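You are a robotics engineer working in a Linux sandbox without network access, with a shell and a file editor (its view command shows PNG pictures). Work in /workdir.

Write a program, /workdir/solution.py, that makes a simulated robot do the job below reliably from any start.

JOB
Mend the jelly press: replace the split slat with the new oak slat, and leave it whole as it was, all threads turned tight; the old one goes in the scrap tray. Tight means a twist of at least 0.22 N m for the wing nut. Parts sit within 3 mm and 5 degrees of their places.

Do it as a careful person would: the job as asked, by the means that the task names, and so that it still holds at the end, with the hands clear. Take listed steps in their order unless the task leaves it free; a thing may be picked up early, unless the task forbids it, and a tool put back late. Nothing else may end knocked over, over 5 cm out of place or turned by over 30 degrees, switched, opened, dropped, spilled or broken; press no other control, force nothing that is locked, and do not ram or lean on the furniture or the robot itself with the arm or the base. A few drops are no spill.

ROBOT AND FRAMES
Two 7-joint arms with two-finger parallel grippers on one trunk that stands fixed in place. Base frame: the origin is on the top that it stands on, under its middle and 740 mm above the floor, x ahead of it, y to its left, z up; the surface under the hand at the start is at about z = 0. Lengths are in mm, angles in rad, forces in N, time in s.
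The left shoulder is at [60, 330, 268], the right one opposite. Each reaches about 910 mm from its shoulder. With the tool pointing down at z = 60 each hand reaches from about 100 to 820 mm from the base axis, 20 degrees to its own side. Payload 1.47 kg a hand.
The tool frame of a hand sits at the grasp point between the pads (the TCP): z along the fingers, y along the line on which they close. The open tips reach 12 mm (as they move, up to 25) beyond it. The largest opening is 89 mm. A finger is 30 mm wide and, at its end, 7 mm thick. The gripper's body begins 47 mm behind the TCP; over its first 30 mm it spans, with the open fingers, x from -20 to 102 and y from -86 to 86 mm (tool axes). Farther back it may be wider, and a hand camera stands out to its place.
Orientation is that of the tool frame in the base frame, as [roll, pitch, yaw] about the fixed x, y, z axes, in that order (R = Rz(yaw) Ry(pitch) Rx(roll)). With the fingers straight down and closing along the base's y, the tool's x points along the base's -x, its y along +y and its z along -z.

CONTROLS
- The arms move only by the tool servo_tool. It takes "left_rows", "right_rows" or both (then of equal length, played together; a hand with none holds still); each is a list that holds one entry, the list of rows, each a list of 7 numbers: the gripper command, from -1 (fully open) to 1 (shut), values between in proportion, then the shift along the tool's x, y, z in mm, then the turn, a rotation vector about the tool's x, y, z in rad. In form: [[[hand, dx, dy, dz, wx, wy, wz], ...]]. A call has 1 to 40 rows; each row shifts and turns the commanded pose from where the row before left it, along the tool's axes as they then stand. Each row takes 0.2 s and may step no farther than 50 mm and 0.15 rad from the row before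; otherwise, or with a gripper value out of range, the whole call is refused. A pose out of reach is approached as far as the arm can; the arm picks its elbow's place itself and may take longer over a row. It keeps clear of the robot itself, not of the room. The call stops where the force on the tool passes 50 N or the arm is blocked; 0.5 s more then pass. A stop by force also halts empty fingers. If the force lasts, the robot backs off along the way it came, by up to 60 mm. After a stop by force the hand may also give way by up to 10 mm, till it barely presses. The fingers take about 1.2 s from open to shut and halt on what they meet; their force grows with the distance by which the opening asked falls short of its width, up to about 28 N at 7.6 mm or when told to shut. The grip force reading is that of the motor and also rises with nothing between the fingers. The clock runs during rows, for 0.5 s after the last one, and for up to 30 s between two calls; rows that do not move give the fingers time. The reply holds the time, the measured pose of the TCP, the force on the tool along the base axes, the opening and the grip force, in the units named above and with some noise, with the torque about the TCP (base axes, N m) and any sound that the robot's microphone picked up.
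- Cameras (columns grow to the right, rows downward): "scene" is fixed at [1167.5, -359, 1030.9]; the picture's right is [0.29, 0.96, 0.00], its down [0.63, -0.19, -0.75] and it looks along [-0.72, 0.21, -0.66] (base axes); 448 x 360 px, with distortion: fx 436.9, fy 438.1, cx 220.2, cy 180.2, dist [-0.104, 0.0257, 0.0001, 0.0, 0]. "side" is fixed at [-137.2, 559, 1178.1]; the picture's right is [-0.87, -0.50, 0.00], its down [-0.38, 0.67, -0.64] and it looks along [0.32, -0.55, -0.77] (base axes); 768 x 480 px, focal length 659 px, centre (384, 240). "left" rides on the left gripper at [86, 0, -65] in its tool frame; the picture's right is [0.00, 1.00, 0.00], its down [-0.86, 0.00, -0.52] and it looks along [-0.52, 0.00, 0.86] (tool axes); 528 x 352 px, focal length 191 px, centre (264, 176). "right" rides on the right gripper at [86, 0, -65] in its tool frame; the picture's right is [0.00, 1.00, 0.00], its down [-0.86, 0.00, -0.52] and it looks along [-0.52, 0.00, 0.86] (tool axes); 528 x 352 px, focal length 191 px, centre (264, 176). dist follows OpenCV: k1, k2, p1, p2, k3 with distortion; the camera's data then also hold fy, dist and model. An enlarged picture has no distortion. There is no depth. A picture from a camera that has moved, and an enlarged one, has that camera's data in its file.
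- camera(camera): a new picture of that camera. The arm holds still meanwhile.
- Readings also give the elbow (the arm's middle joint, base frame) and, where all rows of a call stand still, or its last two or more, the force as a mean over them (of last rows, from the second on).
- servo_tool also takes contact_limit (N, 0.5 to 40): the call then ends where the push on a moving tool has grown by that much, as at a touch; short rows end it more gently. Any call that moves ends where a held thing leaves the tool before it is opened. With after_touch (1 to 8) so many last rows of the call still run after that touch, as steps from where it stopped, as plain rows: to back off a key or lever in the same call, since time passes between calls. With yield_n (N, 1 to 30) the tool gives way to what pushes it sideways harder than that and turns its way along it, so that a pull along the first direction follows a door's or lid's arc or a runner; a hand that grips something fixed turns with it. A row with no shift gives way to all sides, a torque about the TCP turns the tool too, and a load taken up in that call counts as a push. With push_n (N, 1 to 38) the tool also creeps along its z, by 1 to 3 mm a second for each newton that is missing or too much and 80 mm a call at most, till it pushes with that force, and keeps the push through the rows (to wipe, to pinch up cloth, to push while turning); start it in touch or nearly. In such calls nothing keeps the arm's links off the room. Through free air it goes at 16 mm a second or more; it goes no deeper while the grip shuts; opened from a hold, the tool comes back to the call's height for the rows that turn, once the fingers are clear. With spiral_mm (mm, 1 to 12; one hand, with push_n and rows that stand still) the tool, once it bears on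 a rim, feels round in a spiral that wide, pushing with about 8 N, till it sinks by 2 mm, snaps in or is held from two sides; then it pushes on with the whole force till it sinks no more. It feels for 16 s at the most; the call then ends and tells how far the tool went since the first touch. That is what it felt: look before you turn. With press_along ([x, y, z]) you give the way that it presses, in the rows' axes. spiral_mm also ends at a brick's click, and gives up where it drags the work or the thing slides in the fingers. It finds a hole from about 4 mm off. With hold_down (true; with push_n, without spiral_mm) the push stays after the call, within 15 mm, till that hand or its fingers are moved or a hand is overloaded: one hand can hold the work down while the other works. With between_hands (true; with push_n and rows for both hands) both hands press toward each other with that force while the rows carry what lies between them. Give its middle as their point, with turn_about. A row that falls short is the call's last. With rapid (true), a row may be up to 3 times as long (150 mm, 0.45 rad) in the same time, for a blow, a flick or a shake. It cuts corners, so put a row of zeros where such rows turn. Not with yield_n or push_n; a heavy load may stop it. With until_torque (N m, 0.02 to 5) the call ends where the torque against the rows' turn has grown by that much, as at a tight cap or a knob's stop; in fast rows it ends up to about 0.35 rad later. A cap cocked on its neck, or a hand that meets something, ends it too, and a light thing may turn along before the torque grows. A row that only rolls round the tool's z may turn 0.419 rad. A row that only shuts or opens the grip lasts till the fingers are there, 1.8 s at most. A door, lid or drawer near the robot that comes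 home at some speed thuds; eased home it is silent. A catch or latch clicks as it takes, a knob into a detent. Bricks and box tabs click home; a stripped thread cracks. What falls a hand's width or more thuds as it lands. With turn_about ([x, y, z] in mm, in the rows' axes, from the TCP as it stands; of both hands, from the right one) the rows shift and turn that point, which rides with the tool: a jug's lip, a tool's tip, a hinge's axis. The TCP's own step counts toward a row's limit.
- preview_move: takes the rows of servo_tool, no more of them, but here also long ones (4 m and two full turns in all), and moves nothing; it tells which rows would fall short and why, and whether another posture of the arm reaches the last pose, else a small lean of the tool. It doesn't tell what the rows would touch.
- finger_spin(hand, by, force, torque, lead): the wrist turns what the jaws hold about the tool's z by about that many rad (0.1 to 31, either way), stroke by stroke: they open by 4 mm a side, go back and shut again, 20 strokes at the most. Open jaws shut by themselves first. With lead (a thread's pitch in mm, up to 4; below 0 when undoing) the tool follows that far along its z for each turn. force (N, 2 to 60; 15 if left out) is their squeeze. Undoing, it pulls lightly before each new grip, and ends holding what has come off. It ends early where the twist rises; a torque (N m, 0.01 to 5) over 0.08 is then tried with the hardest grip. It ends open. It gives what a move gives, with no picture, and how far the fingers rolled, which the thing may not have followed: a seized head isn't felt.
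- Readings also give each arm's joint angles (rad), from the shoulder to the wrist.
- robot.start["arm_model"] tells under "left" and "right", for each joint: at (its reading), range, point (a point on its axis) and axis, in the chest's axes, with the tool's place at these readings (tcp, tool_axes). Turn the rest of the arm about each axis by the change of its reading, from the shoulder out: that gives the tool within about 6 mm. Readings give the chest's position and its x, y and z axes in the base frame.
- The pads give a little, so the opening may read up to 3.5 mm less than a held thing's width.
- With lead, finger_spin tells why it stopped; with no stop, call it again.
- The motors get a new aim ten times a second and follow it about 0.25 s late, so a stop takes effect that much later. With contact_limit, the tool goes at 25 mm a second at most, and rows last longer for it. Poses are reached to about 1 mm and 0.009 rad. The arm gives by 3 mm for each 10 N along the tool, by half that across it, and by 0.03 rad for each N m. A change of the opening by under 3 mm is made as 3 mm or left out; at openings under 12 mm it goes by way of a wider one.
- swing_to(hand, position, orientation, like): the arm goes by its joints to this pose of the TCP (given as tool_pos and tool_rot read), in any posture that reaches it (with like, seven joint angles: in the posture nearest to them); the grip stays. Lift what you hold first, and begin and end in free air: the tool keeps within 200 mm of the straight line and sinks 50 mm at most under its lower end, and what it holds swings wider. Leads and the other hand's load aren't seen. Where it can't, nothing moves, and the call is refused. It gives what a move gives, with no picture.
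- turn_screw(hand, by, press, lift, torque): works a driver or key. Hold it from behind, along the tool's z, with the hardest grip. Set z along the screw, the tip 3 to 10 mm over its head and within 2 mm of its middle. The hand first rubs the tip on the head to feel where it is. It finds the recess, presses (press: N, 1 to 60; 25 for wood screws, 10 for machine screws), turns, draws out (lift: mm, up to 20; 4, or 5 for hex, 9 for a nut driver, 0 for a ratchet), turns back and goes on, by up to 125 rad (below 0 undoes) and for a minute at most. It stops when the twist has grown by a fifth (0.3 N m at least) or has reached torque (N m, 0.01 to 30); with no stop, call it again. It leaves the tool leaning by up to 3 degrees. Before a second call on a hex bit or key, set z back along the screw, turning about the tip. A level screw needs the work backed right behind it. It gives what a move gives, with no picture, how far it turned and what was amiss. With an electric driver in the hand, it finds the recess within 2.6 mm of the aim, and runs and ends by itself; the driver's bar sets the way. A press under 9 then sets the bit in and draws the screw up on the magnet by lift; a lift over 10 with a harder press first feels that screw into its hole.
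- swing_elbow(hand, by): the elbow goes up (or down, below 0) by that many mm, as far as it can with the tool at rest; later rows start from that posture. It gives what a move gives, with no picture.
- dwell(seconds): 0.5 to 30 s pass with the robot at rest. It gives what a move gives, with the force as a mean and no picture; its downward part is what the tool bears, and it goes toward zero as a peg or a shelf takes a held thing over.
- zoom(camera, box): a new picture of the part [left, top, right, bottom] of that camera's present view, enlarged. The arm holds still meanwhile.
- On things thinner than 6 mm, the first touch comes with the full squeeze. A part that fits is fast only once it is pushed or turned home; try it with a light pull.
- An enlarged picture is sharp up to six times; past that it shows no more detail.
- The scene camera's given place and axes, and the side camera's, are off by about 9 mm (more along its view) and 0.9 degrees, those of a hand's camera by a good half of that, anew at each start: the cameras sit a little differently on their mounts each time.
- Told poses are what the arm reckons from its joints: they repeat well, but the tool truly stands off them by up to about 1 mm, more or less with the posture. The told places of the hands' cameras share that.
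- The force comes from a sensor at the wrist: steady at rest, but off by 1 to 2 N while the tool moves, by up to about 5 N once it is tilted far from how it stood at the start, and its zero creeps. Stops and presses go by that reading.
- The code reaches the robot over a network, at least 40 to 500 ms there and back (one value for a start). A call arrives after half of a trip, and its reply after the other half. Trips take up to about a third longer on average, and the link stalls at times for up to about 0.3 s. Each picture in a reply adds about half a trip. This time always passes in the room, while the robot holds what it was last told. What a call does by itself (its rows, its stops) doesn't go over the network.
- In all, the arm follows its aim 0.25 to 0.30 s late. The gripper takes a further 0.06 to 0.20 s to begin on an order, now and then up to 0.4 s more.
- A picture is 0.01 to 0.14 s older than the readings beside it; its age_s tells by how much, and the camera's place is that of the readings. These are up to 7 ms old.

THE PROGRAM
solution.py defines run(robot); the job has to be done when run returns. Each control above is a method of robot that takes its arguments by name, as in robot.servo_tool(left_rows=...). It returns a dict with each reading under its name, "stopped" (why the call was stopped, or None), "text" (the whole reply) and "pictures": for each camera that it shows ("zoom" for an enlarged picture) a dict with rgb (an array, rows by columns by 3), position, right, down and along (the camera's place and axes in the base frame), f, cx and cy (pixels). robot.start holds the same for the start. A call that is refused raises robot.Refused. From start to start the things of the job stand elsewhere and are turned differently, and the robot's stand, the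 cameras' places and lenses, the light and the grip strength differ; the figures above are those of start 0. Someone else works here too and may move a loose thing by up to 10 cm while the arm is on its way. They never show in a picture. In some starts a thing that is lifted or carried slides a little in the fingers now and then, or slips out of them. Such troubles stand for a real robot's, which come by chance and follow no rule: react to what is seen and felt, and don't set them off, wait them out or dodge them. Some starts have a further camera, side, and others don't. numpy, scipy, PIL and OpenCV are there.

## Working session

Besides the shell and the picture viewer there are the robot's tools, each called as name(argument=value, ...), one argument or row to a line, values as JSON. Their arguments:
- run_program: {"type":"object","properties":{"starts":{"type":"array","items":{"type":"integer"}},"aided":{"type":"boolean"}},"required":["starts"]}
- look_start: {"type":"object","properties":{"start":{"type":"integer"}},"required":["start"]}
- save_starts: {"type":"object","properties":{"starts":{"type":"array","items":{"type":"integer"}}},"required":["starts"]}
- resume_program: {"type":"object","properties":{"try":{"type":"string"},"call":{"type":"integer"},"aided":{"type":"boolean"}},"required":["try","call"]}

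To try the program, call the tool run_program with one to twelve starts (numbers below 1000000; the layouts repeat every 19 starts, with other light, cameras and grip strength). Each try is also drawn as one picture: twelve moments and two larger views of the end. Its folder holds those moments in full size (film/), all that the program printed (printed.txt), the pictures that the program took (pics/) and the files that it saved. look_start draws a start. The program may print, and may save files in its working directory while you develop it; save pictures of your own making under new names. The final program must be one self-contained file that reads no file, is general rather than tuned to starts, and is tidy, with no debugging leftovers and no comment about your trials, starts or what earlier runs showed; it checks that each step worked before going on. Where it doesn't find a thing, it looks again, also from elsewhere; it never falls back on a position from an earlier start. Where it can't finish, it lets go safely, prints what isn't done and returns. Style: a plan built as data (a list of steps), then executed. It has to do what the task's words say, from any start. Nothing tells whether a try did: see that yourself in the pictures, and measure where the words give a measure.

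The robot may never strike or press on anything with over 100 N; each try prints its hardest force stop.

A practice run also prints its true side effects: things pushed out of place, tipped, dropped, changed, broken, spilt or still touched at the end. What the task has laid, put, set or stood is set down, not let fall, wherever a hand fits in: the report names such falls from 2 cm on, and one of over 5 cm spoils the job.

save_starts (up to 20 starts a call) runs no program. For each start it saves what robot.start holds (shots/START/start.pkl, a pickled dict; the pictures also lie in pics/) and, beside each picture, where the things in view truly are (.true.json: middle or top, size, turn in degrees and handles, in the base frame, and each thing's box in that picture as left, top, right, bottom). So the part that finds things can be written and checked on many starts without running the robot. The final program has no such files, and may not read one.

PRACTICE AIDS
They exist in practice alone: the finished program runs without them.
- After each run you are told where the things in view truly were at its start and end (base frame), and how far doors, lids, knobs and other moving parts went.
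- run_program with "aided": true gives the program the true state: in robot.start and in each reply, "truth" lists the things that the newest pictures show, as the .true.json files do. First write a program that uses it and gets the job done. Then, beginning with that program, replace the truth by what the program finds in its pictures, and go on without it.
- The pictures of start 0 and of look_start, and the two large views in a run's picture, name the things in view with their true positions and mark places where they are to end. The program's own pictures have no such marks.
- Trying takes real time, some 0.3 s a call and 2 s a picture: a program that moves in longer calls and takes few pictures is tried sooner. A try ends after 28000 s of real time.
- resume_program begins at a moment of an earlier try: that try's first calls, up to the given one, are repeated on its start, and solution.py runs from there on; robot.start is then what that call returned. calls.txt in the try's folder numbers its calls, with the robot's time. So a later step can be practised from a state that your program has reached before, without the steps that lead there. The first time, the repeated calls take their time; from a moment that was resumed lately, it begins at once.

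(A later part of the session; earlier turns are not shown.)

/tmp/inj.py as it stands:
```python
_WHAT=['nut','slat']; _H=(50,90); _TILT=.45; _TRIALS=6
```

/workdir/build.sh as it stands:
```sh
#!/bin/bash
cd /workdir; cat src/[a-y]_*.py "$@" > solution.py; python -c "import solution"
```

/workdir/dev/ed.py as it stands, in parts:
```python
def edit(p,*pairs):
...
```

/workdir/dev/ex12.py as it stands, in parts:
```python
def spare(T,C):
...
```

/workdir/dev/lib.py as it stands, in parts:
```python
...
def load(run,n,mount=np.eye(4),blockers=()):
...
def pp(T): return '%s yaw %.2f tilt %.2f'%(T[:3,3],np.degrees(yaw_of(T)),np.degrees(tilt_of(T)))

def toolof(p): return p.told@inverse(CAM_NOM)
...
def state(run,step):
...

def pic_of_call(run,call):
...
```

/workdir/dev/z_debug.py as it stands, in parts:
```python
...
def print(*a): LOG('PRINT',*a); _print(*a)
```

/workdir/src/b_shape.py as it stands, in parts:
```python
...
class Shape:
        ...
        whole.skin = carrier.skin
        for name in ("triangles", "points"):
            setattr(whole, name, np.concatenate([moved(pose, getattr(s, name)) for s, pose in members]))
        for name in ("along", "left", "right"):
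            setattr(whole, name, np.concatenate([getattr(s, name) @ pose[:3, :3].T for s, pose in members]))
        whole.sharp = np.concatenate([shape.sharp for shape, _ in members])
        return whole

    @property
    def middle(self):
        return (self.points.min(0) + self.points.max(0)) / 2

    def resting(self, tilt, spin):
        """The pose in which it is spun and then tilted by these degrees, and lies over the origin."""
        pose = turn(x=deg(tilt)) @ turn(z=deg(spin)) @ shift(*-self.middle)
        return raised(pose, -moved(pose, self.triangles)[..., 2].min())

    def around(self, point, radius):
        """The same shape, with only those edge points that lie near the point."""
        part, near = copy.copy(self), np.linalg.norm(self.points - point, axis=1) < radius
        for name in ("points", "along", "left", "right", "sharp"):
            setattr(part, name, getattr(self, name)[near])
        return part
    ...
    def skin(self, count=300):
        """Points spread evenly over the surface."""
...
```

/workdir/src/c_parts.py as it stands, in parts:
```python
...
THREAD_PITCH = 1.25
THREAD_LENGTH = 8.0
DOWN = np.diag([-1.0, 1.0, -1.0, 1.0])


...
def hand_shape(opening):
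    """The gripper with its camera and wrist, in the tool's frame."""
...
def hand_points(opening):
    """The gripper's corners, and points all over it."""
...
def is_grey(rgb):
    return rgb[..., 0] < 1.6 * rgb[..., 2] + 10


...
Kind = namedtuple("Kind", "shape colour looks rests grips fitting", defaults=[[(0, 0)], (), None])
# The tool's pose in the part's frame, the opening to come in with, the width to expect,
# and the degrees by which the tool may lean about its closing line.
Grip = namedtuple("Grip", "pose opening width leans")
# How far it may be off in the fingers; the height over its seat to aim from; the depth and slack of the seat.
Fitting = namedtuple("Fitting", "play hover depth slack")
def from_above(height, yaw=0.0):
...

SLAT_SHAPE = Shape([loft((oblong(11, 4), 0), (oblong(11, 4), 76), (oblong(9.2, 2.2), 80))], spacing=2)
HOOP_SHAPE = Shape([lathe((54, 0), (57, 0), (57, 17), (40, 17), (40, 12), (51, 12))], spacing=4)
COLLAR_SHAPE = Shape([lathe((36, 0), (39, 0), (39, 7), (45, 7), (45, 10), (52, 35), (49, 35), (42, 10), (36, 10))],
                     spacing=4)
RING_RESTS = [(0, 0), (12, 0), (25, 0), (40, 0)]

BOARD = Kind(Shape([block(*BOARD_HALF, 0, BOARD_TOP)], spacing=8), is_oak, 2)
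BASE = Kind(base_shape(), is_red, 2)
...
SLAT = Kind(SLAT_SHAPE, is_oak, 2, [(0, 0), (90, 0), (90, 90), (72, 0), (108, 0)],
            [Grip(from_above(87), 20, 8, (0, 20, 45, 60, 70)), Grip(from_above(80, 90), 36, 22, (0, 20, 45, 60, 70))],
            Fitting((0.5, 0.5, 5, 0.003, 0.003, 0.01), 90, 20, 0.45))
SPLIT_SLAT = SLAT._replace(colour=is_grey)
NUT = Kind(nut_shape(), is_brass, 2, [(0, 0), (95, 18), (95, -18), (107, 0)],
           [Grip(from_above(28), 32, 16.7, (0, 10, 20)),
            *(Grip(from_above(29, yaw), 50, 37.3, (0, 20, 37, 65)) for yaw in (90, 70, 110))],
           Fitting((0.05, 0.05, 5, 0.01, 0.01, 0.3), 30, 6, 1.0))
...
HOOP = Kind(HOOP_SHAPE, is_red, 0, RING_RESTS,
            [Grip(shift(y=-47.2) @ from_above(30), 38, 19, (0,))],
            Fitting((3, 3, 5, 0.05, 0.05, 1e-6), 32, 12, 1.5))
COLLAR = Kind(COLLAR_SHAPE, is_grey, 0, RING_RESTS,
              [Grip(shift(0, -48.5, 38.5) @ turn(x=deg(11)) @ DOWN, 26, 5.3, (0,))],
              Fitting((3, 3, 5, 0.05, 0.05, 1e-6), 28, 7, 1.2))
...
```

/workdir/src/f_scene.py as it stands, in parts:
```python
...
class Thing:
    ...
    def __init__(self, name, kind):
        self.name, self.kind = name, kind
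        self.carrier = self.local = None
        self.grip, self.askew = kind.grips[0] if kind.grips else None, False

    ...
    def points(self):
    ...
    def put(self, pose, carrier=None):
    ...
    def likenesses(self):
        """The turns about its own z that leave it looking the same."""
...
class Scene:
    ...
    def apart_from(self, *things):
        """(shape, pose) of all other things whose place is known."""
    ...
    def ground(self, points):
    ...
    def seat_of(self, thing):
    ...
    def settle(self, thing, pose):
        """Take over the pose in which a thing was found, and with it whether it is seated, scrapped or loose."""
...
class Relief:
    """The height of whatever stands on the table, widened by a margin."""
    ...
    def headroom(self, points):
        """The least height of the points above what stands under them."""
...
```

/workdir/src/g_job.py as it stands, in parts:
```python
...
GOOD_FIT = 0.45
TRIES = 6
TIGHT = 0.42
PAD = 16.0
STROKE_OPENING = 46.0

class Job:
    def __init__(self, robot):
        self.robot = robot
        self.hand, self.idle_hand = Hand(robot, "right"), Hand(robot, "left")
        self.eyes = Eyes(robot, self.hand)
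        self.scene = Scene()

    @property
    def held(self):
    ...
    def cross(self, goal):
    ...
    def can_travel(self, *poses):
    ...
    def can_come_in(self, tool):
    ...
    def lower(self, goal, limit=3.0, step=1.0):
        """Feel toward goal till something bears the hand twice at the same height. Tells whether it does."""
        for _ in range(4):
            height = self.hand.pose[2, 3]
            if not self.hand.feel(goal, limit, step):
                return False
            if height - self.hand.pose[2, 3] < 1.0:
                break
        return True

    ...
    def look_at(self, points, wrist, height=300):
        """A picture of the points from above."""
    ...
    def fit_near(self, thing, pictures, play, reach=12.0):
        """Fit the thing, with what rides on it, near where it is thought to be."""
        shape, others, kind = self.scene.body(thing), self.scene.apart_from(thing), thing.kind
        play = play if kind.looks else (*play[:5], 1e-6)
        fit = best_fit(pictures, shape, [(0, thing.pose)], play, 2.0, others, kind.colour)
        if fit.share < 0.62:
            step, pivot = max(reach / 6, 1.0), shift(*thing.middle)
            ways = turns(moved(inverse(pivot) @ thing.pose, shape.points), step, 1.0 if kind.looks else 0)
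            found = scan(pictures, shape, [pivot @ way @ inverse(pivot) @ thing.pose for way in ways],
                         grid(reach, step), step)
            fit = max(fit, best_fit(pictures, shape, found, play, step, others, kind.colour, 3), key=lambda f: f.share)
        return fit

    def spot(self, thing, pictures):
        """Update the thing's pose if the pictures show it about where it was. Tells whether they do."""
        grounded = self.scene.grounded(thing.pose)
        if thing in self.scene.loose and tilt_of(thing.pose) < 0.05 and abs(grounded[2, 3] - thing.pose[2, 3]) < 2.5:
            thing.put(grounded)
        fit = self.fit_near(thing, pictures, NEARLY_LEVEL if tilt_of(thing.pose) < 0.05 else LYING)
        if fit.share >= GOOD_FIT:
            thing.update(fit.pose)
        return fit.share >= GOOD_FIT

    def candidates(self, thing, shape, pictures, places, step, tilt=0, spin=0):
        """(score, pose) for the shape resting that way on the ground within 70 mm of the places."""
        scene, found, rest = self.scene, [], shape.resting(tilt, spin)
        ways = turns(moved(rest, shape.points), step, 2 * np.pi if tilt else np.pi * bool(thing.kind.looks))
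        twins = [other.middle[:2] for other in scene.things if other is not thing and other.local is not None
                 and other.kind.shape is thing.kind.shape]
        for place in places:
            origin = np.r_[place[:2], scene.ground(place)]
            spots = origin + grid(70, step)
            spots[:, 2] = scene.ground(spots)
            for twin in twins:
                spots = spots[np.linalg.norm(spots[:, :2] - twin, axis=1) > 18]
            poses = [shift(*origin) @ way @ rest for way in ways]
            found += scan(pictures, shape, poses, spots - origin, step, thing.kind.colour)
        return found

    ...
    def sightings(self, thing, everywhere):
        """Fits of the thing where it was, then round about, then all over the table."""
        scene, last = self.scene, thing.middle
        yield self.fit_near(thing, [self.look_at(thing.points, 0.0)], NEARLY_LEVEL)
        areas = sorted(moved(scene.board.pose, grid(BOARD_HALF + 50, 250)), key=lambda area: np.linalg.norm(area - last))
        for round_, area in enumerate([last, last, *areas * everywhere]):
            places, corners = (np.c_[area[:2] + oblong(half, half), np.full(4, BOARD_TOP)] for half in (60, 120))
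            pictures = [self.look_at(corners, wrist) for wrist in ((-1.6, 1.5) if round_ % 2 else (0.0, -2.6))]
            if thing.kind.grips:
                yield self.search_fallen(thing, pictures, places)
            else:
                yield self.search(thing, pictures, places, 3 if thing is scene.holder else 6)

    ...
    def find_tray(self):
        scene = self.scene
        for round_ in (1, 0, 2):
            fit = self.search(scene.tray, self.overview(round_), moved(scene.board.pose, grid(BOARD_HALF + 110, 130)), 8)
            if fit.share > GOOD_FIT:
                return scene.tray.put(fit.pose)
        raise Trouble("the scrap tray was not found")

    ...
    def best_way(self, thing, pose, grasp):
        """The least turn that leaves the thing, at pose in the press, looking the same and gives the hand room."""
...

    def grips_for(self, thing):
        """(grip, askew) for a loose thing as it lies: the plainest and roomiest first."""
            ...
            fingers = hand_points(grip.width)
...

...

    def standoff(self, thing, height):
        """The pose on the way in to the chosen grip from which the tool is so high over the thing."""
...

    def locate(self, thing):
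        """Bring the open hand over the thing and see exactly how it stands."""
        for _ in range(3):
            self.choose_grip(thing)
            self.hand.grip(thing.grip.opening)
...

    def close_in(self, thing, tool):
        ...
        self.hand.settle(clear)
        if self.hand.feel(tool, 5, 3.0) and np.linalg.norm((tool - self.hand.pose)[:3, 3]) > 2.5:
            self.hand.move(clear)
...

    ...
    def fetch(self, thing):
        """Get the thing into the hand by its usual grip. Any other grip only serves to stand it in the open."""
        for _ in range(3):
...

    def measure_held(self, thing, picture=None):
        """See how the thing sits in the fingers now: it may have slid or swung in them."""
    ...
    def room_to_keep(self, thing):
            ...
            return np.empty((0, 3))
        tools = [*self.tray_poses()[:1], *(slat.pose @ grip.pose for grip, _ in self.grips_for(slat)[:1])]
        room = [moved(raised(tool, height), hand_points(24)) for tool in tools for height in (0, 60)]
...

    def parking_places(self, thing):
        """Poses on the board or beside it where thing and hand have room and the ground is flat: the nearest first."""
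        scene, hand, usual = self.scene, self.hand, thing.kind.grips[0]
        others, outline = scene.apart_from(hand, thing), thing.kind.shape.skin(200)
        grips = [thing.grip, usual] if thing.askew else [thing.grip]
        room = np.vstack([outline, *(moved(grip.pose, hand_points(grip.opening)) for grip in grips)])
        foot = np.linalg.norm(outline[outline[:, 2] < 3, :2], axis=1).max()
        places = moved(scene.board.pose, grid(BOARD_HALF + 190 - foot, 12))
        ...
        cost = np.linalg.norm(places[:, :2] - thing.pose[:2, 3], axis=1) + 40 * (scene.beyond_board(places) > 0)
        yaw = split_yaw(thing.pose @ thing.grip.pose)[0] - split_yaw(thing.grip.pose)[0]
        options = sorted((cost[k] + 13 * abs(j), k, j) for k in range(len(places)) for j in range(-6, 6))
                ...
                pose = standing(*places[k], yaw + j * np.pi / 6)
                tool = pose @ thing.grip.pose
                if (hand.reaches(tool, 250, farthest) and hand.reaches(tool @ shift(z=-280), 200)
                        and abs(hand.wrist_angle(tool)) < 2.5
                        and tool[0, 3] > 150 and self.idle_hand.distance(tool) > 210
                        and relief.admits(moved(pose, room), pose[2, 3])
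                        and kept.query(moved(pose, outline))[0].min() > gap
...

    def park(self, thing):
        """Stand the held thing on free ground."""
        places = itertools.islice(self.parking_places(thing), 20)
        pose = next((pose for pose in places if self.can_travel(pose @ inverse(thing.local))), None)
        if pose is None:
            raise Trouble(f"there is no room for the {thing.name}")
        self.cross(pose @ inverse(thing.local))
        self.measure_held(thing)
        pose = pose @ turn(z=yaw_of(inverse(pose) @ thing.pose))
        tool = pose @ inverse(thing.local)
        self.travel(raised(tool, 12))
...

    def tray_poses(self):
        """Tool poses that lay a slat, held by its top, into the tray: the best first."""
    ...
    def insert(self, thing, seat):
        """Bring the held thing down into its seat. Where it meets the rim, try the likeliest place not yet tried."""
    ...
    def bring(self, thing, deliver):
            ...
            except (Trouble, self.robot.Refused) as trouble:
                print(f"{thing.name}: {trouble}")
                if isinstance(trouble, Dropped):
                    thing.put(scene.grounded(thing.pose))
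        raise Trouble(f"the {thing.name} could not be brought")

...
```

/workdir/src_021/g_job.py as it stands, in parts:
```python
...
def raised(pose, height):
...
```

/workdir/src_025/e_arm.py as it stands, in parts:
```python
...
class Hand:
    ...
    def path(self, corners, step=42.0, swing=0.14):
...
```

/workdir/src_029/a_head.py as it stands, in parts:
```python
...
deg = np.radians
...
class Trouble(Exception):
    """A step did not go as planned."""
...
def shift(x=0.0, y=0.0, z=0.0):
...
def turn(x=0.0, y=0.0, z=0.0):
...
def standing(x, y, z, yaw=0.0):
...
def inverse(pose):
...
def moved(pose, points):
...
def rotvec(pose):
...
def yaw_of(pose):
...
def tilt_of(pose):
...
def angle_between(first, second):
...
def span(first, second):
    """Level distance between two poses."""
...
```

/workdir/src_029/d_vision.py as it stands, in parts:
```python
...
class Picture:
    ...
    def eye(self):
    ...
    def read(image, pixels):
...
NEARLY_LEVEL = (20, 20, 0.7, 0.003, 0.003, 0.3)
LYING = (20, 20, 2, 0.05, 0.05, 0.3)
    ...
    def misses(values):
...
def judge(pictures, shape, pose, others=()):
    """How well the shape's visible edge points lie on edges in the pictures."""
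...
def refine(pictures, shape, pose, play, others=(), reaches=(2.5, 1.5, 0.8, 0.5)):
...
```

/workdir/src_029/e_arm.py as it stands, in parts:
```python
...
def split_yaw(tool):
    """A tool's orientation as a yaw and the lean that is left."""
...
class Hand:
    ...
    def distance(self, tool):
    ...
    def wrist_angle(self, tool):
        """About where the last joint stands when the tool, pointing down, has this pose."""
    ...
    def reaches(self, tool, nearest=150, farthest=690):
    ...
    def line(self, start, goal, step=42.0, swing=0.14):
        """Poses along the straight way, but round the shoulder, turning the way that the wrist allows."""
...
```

```bash
cd /workdir && python - <<'EOF'
import sys; sys.path.insert(0,'dev')
from ed import edit
edit('c_parts.py',
('''    return rgb[..., 0] < 1.6 * rgb[..., 2] + 10
''','''    red, _, blue = np.moveaxis(rgb, -1, 0)
    return (red < 1.6 * blue + 10) & (blue < 1.35 * red + 5)
'''),
('''# The tool's pose in the part's frame, the opening to come in with, the width to expect,
# and the degrees by which the tool may lean about its closing line.
Grip = namedtuple("Grip", "pose opening width leans")
''','''# pose: the tool's, in the part's frame. opening: to come in with. width: to expect between the pads.
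# leans: the degrees by which the tool may lean about its closing line.
# rest, then: a makeshift grip only serves to put the part down in the pose rest, to be taken with the grip then.
Grip = namedtuple("Grip", "pose opening width leans rest then", defaults=[(0,), np.eye(4), None])
'''),
('''SLAT_SHAPE = ''','''def leaned(grip, lean):
    """The grip with the tool leaning by so many degrees about the line between the pads."""
    return grip._replace(pose=grip.pose @ shift(z=PAD) @ turn(y=deg(lean)) @ shift(z=-PAD))


SLAT_SHAPE = '''),
("THREAD_LENGTH = 8.0\n","THREAD_LENGTH = 8.0\nPAD = 16.0\n"),
('''[Grip(from_above(87), 20, 8, (0, 20, 45, 60, 70)), Grip(from_above(80, 90), 36, 22, (0, 20, 45, 60, 70))],''',
'''[Grip(from_above(87), 20, 8, ALL_LEANS), Grip(from_above(80, 90), 33, 22, ALL_LEANS)],'''),
('''RING_RESTS = [(0, 0), (12, 0), (25, 0), (40, 0)]
''','''RING_RESTS = [(0, 0), (12, 0), (25, 0), (40, 0)]
ALL_LEANS = (0, 20, 40, 55, 70, 90, 112, 135)
'''),
("[(0, 0), (95, 18), (95, -18), (107, 0)]","[(0, 0), (95, 18), (95, -18), (110, 0), (150, 0), (180, 0)]"),
("50, 37.3, (0, 20, 37, 65))","50, 37.3, ALL_LEANS)"),
("38, 19, (0,))","38, 19)"),("26, 5.3, (0,))","26, 5.3)"))
edit('f_scene.py',
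("self.grip, self.askew = kind.grips[0] if kind.grips else None, False","self.grip = kind.grips[0] if kind.grips else None"),
('''    @property
    def range(self):''','''    @property
    def askew(self):
        """Whether its grip is a makeshift one."""
        return self.grip.then is not None

    @property
    def range(self):'''))
s=open('src/g_job.py').read()
a=s.index('    def grips_for(self'); b=s.index('    def standoff')
s=s[:a]+'''    def makeshift(self, thing, grip, lean):
        """The grip leaned so as to stand the thing up or, where that takes too great a turn, to lay it on its side."""
        shape, tilted = thing.kind.shape, leaned(grip, lean)
        if abs(lean) < 90:
            return tilted._replace(then=thing.kind.grips[0])
        rest = shape.resting(DOWN @ inverse(leaned(grip, 90 * np.sign(lean)).pose))
        return tilted._replace(rest=rest, then=leaned(grip, 45 * np.sign(lean)))

    def grips_for(self, thing):
        """Grips for a loose thing as it lies: the plainest and roomiest first."""
        relief, floor, options = self.relief(3, thing), thing.points[:, 2].min(), []
        for plain, way in itertools.product(thing.kind.grips, thing.likenesses()):
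            fingers = hand_points(plain.width)
            for lean in {sign * lean for lean in plain.leans for sign in (-1, 1)}:
                grip = self.makeshift(thing, plain._replace(pose=way @ plain.pose), lean)
                # The fingers have to stay above the ground now, and also when they stand the thing up.
                rise = max(0, 1 - moved(grip.pose, fingers)[:, 2].min()) * (abs(lean) < 90)
                tool = thing.pose @ raised(grip.pose, rise)
                lift = max(0, floor + 1.5 - moved(tool, fingers)[:, 2].min())
                tool, tilt = raised(tool, lift), tilt_of(tool @ DOWN)
                if rise < 9 and lift < 18 and tilt < deg(62):
                    usual = plain is thing.kind.grips[0] and lean == 0 and lift < 3.5
                    grip = grip._replace(pose=inverse(thing.pose) @ tool, then=None if usual else grip.then)
                    room = min(relief.headroom(moved(tool @ shift(z=-back), hand_points(grip.opening)))
                               for back in (0, 25, 50))
                    tried = sum(span(tool, other) < 15 and angle_between(tool, other) < 0.5 for other in self.misses)
                    cost = (tilt + 2 * abs(deg(lean)) + (not usual) * (3 + 4 * abs(tool[2, 1])) + 3 * (abs(lean) >= 90)
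                            + 0.3 * angle_between(grip.pose, thing.grip.pose)
                            + max(0, -1 - room) + 4 * tried + 20 * (not self.hand.reaches(tool)))
                    options.append((cost, grip))
        return [grip for _, grip in sorted(options, key=lambda option: option[0])]

    def choose_grip(self, thing):
        if thing.carrier is self.scene.base:
            usual = thing.kind.grips[0] if thing.askew else thing.grip
            thing.grip = usual._replace(pose=self.best_way(thing, thing.pose, usual.pose) @ usual.pose)
            return
        grip = next((grip for grip in self.grips_for(thing)[:16] if self.can_come_in(thing.pose @ grip.pose)), None)
        if grip is None:
            raise Trouble(f"the hand cannot get at the {thing.name}")
        thing.grip = grip

'''+s[b:]
open('src/g_job.py','w').write(s)
edit('b_shape.py',
('''    def resting(self, tilt, spin):
        """The pose in which it is spun and then tilted by these degrees, and lies over the origin."""
        pose = turn(x=deg(tilt)) @ turn(z=deg(spin)) @ shift(*-self.middle)
''','''    def resting(self, attitude):
        """The pose in which it lies on the ground over the origin, turned like attitude."""
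        pose = turn(*rotvec(attitude)) @ shift(*-self.middle)
'''))
edit('g_job.py',
("PAD = 16.0\n",""),("TRIES = 6","TRIES = 8"),
("        self.scene = Scene()\n","        self.scene = Scene()\n        self.misses = []\n"),
("shape.resting(tilt, spin)","shape.resting(turn(x=deg(tilt)) @ turn(z=deg(spin)))"),
('''        twins = [other.middle[:2] for other in scene.things if other is not thing and other.local is not None
                 and other.kind.shape is thing.kind.shape]
''','''        taken = cKDTree(np.vstack([np.empty((0, 3)), *(moved(pose, other.skin()) for other, pose in scene.apart_from(thing))]))
'''),
('''            for twin in twins:
                spots = spots[np.linalg.norm(spots[:, :2] - twin, axis=1) > 18]
''','''            spots = spots[taken.query(spots + moved(rest, shape.middle))[0] > 7]
'''),
("for grip, _ in self.grips_for(slat)[:1]","for grip in self.grips_for(slat)[:1]"),
('''        scene, hand, usual = self.scene, self.hand, thing.kind.grips[0]
        others, outline = scene.apart_from(hand, thing), thing.kind.shape.skin(200)
        grips = [thing.grip, usual] if thing.askew else [thing.grip]
        room = np.vstack([outline, *(moved(grip.pose, hand_points(grip.opening)) for grip in grips)])
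''','''        scene, hand, rest = self.scene, self.hand, thing.grip.rest
        others, outline = scene.apart_from(hand, thing), moved(rest, thing.kind.shape.skin(200))
        grips = [thing.grip, thing.grip.then] if thing.askew else [thing.grip]
        room = np.vstack([outline, *(moved(rest @ grip.pose, hand_points(grip.opening)) for grip in grips)])
'''),
("split_yaw(thing.grip.pose)[0]","split_yaw(rest @ thing.grip.pose)[0]"),
('''                tool = pose @ thing.grip.pose
                if (hand.reaches(tool, 250, farthest) and hand.reaches(tool @ shift(z=-280), 200)
                        and abs(hand.wrist_angle(tool)) < 2.5
                        and tool[0, 3] > 150 and self.idle_hand.distance(tool) > 210
''','''                if (all(self.at_ease(pose @ rest @ grip.pose, farthest) for grip in grips)
'''),
('''    def parking_places(self''','''    def at_ease(self, tool, farthest):
        """Whether the arm gets to this pose near the ground with room to spare."""
        hand = self.hand
        return (hand.reaches(tool, 250, farthest) and hand.reaches(tool @ shift(z=-280), 200, farthest + 10)
                and abs(hand.wrist_angle(tool)) < 2.5 and tool[0, 3] > 150 and self.idle_hand.distance(tool) > 210)

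    def parking_places(self'''),
('''        """Stand the held thing on free ground."""
        places = itertools.islice(self.parking_places(thing), 20)
        pose = next((pose for pose in places if self.can_travel(pose @ inverse(thing.local))), None)
        if pose is None:
            raise Trouble(f"there is no room for the {thing.name}")
        self.cross(pose @ inverse(thing.local))
        self.measure_held(thing)
        pose = pose @ turn(z=yaw_of(inverse(pose) @ thing.pose))
''','''        """Put the held thing down on free ground."""
        rest, places = thing.grip.rest, itertools.islice(self.parking_places(thing), 20)
        place = next((place for place in places if self.can_travel(place @ rest @ inverse(thing.local))), None)
        if place is None:
            raise Trouble(f"there is no room for the {thing.name}")
        self.cross(place @ rest @ inverse(thing.local))
        self.measure_held(thing)
        pose = place @ turn(z=yaw_of(inverse(place @ rest) @ thing.pose @ np.eye(4)) * 0 + yaw_of(inverse(place) @ thing.pose @ inverse(rest))) @ rest
'''),
("yaw_of(inverse(place @ rest) @ thing.pose @ np.eye(4)) * 0 + ",""),
('''        if fit.share > GOOD_FIT:
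            scene.settle(slat, fit.pose)''','''        if fit.share > 0.3:
            scene.settle(slat, fit.pose)'''),
('''                print(f"{thing.name}: {trouble}")
''','''                print(f"{thing.name}: {trouble}")
                self.misses.append(thing.pose @ thing.grip.pose)
'''),
('''        for _ in range(3):
            if self.held is thing:''','''        for _ in range(4):
            if self.held is thing:'''),
('''Any other grip only serves to stand it in the open.''','''A makeshift grip only serves to put it in the open.'''),
("np.linalg.norm((tool - self.hand.pose)[:3, 3]) > 2.5:","np.linalg.norm((tool - self.hand.pose)[:3, 3]) > (4 if thing.askew else 2.5):"),
)
EOF
cat > dev/t13.py <<'EOF'
exec(open('/workdir/dev/lib.py').read())
import re
FLIP=shift(z=80)@turn(y=np.pi)
r='028_start52'; job=state(r,4); sc=job.scene; th=sc.new_slat
for l in open(f'runs/{r}/log.txt'):
    m=re.match(r'\s*(\d+) FIT (fit_near|search_fallen) new slat (\S+) \d+ \[(.*?)\] y(\S+) t(\S+)',l)
    if m and float(m[6])>45:
        c=int(m[1]); T=standing(*map(float,m[4].split()),deg(float(m[5])))@turn(x=deg(90)); P=[]
        for cc in ((c-2,c) if m[2]=='search_fallen' else (c,)):
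            p=load(r,pic_of_call(r,cc),job.eyes.mount); p.blockers=[(hand_shape(36),toolof(p))]; P.append(p)
        o=sc.apart_from(th)
        T=max((T,T@turn(x=np.pi)),key=lambda T:judge(P,SLAT_SHAPE,T,o).share)
        a,b=(refine(P,SLAT_SHAPE,X,LYING,o) for X in (T,T@FLIP))
        print(c,m[2],m[3],'%.2f %.2f %d | %.2f %.2f %d'%(*a[1:],*b[1:]),pp(a.pose))
EOF
python dev/t13.py
```

```text
45 search_fallen 0.82/0.72 0.81 0.65 264 | 0.83 0.62 266 [ 373.68 -282.97    6.38] yaw 76.25 tilt 83.10
56 fit_near 0.81/0.65 0.80 0.65 100 | 0.87 0.77 100 [ 373.93 -281.93   16.36] yaw 76.09 tilt 90.05
64 fit_near 0.74/0.37 0.74 0.43 155 | 0.79 0.43 153 [ 373.27 -282.17   15.4 ] yaw 76.14 tilt 87.40
78 fit_near 0.83/0.81 0.83 0.78 100 | 0.85 0.84 100 [ 373.63 -281.62   16.7 ] yaw 76.01 tilt 90.16
137 search_fallen 0.80/0.73 0.81 0.74 309 | 0.78 0.70 303 [ 283.33 -147.56   16.5 ] yaw 22.32 tilt 89.17
148 fit_near 0.68/0.49 0.62 0.44 90 | 0.48 0.34 101 [ 266.95 -158.41   17.69] yaw 36.79 tilt 90.54
152 fit_near 0.85/0.80 0.85 0.80 68 | 0.83 0.78 54 [ 283.98 -148.2    16.41] yaw 22.75 tilt 89.94
156 fit_near 0.81/0.75 0.81 0.75 60 | 0.61 0.55 106 [ 283.4  -147.96   16.74] yaw 22.92 tilt 89.98
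163 fit_near 0.85/0.76 0.85 0.80 142 | 0.82 0.75 142 [ 283.45 -147.77   16.56] yaw 22.61 tilt 89.86
173 fit_near 0.79/0.71 0.79 0.71 60 | 0.54 0.44 112 [ 283.83 -147.7    16.66] yaw 22.42 tilt 89.97
179 fit_near 0.83/0.72 0.84 0.76 142 | 0.79 0.71 143 [ 283.58 -147.88   16.53] yaw 22.56 tilt 89.96
189 fit_near 0.89/0.79 0.89 0.79 100 | 0.85 0.80 100 [ 283.24 -147.42   17.86] yaw 22.62 tilt 91.17
196 fit_near 0.84/0.80 0.84 0.80 142 | 0.84 0.77 142 [ 283.4  -147.67   17.6 ] yaw 22.40 tilt 90.70
206 fit_near 0.85/0.82 0.87 0.85 109 | 0.79 0.73 100 [ 283.38 -147.24   13.73] yaw 22.44 tilt 85.93
212 fit_near 0.84/0.68 0.86 0.72 144 | 0.83 0.76 145 [ 283.21 -147.89   15.95] yaw 22.73 tilt 89.09
222 fit_near 0.88/0.79 0.87 0.79 100 | 0.83 0.76 100 [ 283.23 -147.27   17.75] yaw 22.59 tilt 91.06
```

```bash
cd /workdir && python - <<'EOF'
import sys; sys.path.insert(0,'dev')
from ed import edit
edit('g_job.py',
('''key=lambda f: f.share)
        return fit
''','''key=lambda f: f.share)
        if kind is SLAT and tilt_of(fit.pose) > 1:
            fit = max(fit, refine(pictures, shape, fit.pose @ END_FOR_END, play, others), key=lambda f: f.share)
        return fit
'''),
("yield self.fit_near(thing, [self.look_at(thing.points, 0.0)], NEARLY_LEVEL)","yield self.fit_near(thing, [self.look_at(thing.points, 0.0)], thing.play)"),
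("self.fit_near(thing, pictures, NEARLY_LEVEL if tilt_of(thing.pose) < 0.05 else LYING)","self.fit_near(thing, pictures, thing.play)"))
edit('c_parts.py',("HOOP_SHAPE = ","END_FOR_END = shift(z=80) @ turn(y=np.pi)\nHOOP_SHAPE = "))
edit('f_scene.py',('''    @property
    def askew(self):''','''    @property
    def play(self):
        return NEARLY_LEVEL if tilt_of(self.pose) < 0.05 else LYING

    @property
    def askew(self):'''))
EOF
cat dev/t5.py; ./build.sh; time python dev/t5.py 2>&1 | tail -30
```

```text
exec(open('/workdir/dev/lib.py').read())
import sys
class R:
    Refused=Exception
    def preview_move(s,**k): return {"text":"ok"}
def layout(s):
    f=f'/workdir/dev/lay_{s}.pkl'
    st=pickle.load(open(f'/workdir/shots/{s}/start.pkl','rb')); r=R(); r.start=st; job=Job(r); sc=job.scene
    if not os.path.exists(f):
        T={}
        for g in glob.glob(f'shots/{s}/**/*.true.json',recursive=True):
            d=json.load(open(g)); d=d if isinstance(d,list) else d.get('things',d)
            for t in d:
                if 'centre' in t and (t['name']!='oak slat' or t['centre'][2]<60): T[t['name']]=t
        P=[Picture(st['pictures'][c],np.eye(4)) for c in ('scene','side','right') if c in st['pictures']]
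        ways=[standing(320,-30,0,-np.pi/2)@w for w in turns(BOARD.shape,12,np.pi/2)]
        b=best_fit(P[:1],BOARD.shape,scan(P[:1],BOARD.shape,ways,grid((150,220),12),12),ON_LEVEL,12); sc.board.put(b.pose)
        tr=max((job.search(sc.tray,[p],job.board_places(),8) for p in P),key=lambda f:f.share)
        pose=lambda t:standing(*t['centre'][:2],12,deg(t['yaw']))
        pickle.dump((b.pose,tr.pose,pose(T['jelly press base']),pose(T['oak slat'])),open(f,'wb')); print('fit',s,b.share,tr.share,pp(b.pose),pp(tr.pose))
    b,tr,base,sl=pickle.load(open(f,'rb')); sc.board.put(b); sc.tray.put(tr); sc.base.put(base); sc.new_slat.put(sl); sc.holder.put(sl)
    return job
if __name__=='__main__':
  ims=[]
  for s in range(19):
    job=layout(s); sc=job.scene; t0=time.time(); out=[]
    for th in [*sc.nuts,sc.yoke,sc.collar,sc.hoop]:
        job.choose_grip(th); job.hand.aim=th.pose@th.grip.pose
        try: p=next(job.parking_places(th)); out.append((round(span(p,th.pose)),round(job.hand.distance(p@th.grip.pose)))); th.put(p)
        except StopIteration: out.append(None)
    n=len(job.tray_poses()),[job.grips_for(t)[0][1] for t in [sc.new_slat,sc.hoop,sc.collar,sc.yoke,*sc.nuts]]; print(s,out,'tray options',n,'%.1fs'%(time.time()-t0))
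    H=Relief(sc,sc.apart_from(),0).heights[100:400,100:650]
    im=np.dstack([np.clip(H*2+40*(H>0),0,255)]*3).astype(np.uint8); c=((job.room_to_keep(sc.yoke)[:1300,:2]-Relief.CORNER)/2-100).astype(int).clip(0,[299,549]); im[c[:,0],c[:,1],0]=255
    im=im[::-1,::-1].copy(); cv2.putText(im,str(s),(5,290),0,.8,(255,255,0),2); ims.append(cv2.resize(im,None,fx=.6,fy=.6,interpolation=cv2.INTER_AREA))
  sheet(ims,4)
0 [(96, 591), (109, 369), (136, 504), (178, 256), (521, 257)] tray options (2, [20, 38, 26, 46, 50, 32]) 2.6s
1 [(124, 438), (100, 266), (130, 358), (183, 526), (453, 329)] tray options (3, [20, 38, 26, 46, 50, 50]) 4.1s
2 [(93, 565), (113, 357), (150, 495), (432, 260), (475, 264)] tray options (5, [20, 38, 26, 46, 32, 32]) 2.9s
3 [(268, 320), (97, 381), (148, 327), (499, 255), (202, 623)] tray options (4, [20, 38, 26, 46, 32, 50]) 4.2s
4 [(193, 458), (109, 291), (136, 550), (166, 317), (527, 283)] tray options (7, [20, 38, 26, 46, 32, 32]) 2.7s
5 [(271, 333), (150, 333), (150, 500), (178, 596), (177, 470)] tray options (3, [20, 38, 26, 46, 32, 32]) 2.8s
6 [(120, 453), (104, 322), (162, 472), (196, 459), (390, 251)] tray options (6, [20, 38, 26, 46, 50, 32]) 2.1s
7 [(173, 501), (105, 374), (149, 375), (179, 586), (531, 281)] tray options (7, [20, 38, 26, 46, 32, 50]) 2.8s
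8 [(211, 442), (202, 476), (184, 325), (406, 316), (448, 257)] tray options (4, [20, 38, 26, 46, 32, 32]) 5.0s
9 [(199, 469), (147, 265), (177, 340), (511, 250), (582, 252)] tray options (4, [20, 38, 26, 46, 32, 50]) 4.7s
10 [(160, 483), (103, 329), (128, 419), (169, 444), (317, 570)] tray options (7, [20, 38, 26, 46, 50, 32]) 3.8s
11 [(128, 447), (169, 252), (164, 309), (181, 512), (208, 580)] tray options (6, [20, 38, 26, 46, 32, 32]) 3.5s
12 [(97, 565), (99, 430), (160, 572), (180, 308), (501, 264)] tray options (6, [20, 38, 26, 46, 32, 32]) 3.5s
13 [(164, 481), (124, 500), (157, 432), (180, 293), (595, 257)] tray options (4, [20, 38, 26, 46, 32, 50]) 2.5s
14 [(99, 596), (104, 290), (166, 580), (451, 258), (517, 256)] tray options (5, [20, 38, 26, 46, 32, 32]) 4.0s
15 [(158, 548), (103, 344), (127, 429), (236, 271), (599, 267)] tray options (4, [20, 38, 26, 46, 32, 50]) 2.5s
16 [(108, 486), (219, 286), (145, 409), (178, 557), (210, 267)] tray options (3, [20, 38, 26, 46, 50, 32]) 2.3s
17 [(210, 456), (98, 330), (160, 390), (569, 256), (629, 252)] tray options (5, [20, 38, 26, 46, 50, 50]) 4.9s
18 [(168, 525), (160, 299), (133, 518), (161, 467), (217, 271)] tray options (7, [20, 38, 26, 46, 50, 32]) 4.3s
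real	1m6.995s
user	1m6.966s
sys	0m0.156s
```

```bash
cd /workdir && python - <<'EOF'
s=open('dev/t5.py').read()
s=s.replace("""    n=len(job.tray_poses()),[job.grips_for(t)[0][1] for t in [sc.new_slat,sc.hoop,sc.collar,sc.yoke,*sc.nuts]]; print(s,out,'tray options',n,'%.1fs'%(time.time()-t0))
    H=Relief(sc,sc.apart_from(),0).heights[100:400,100:650]
""","""    H=Relief(sc,sc.apart_from(),0).heights[100:400,100:650]; n=[len(job.tray_poses())]
    for t in [sc.new_slat,sc.hoop,sc.collar,sc.yoke,*sc.nuts[::-1]]:
        n.append('ASKEW' if job.grips_for(t)[0].then else '.')
        if t in sc.seats: t.put(sc.seat_of(t),sc.base)
    print(s,max(o[0] for o in out),*n,'%.1fs'%(time.time()-t0),end=' | ')
""")
open('dev/t5.py','w').write(s)
EOF
python dev/t5.py; echo "_WHAT=['nut','slat']; _H=(30,60); _TILT=.55; _TRIALS=4" > /tmp/inj.py; ./build.sh dev/z_debug.py dev/h_drop.py /tmp/inj.py
```

```text
0 521 2 . . . . . . 4.4s | 1 453 3 . . . . . . 4.9s | 2 475 5 . . . . . . 4.8s | 3 499 4 . . . . . . 6.1s | 4 527 7 . . . . . . 4.7s | 5 271 3 . . . . . . 3.3s | 6 390 6 . . . . . . 3.6s | 7 531 7 . . . . . . 5.0s | 8 448 4 . . . . . . 5.4s | 9 582 4 . . . . . . 6.4s | 10 317 7 . . . . . . 2.4s | 11 208 6 . . . . . . 2.3s | 12 501 6 . . . . . . 3.6s | 13 595 4 . . . . . . 2.5s | 14 517 5 . . . . . . 3.9s | 15 599 4 . . . . . . 2.6s | 16 219 3 . . . . . . 2.6s | 17 629 5 . . . . . . 3.6s | 18 217 7 . . . . . . 2.5s | 
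```

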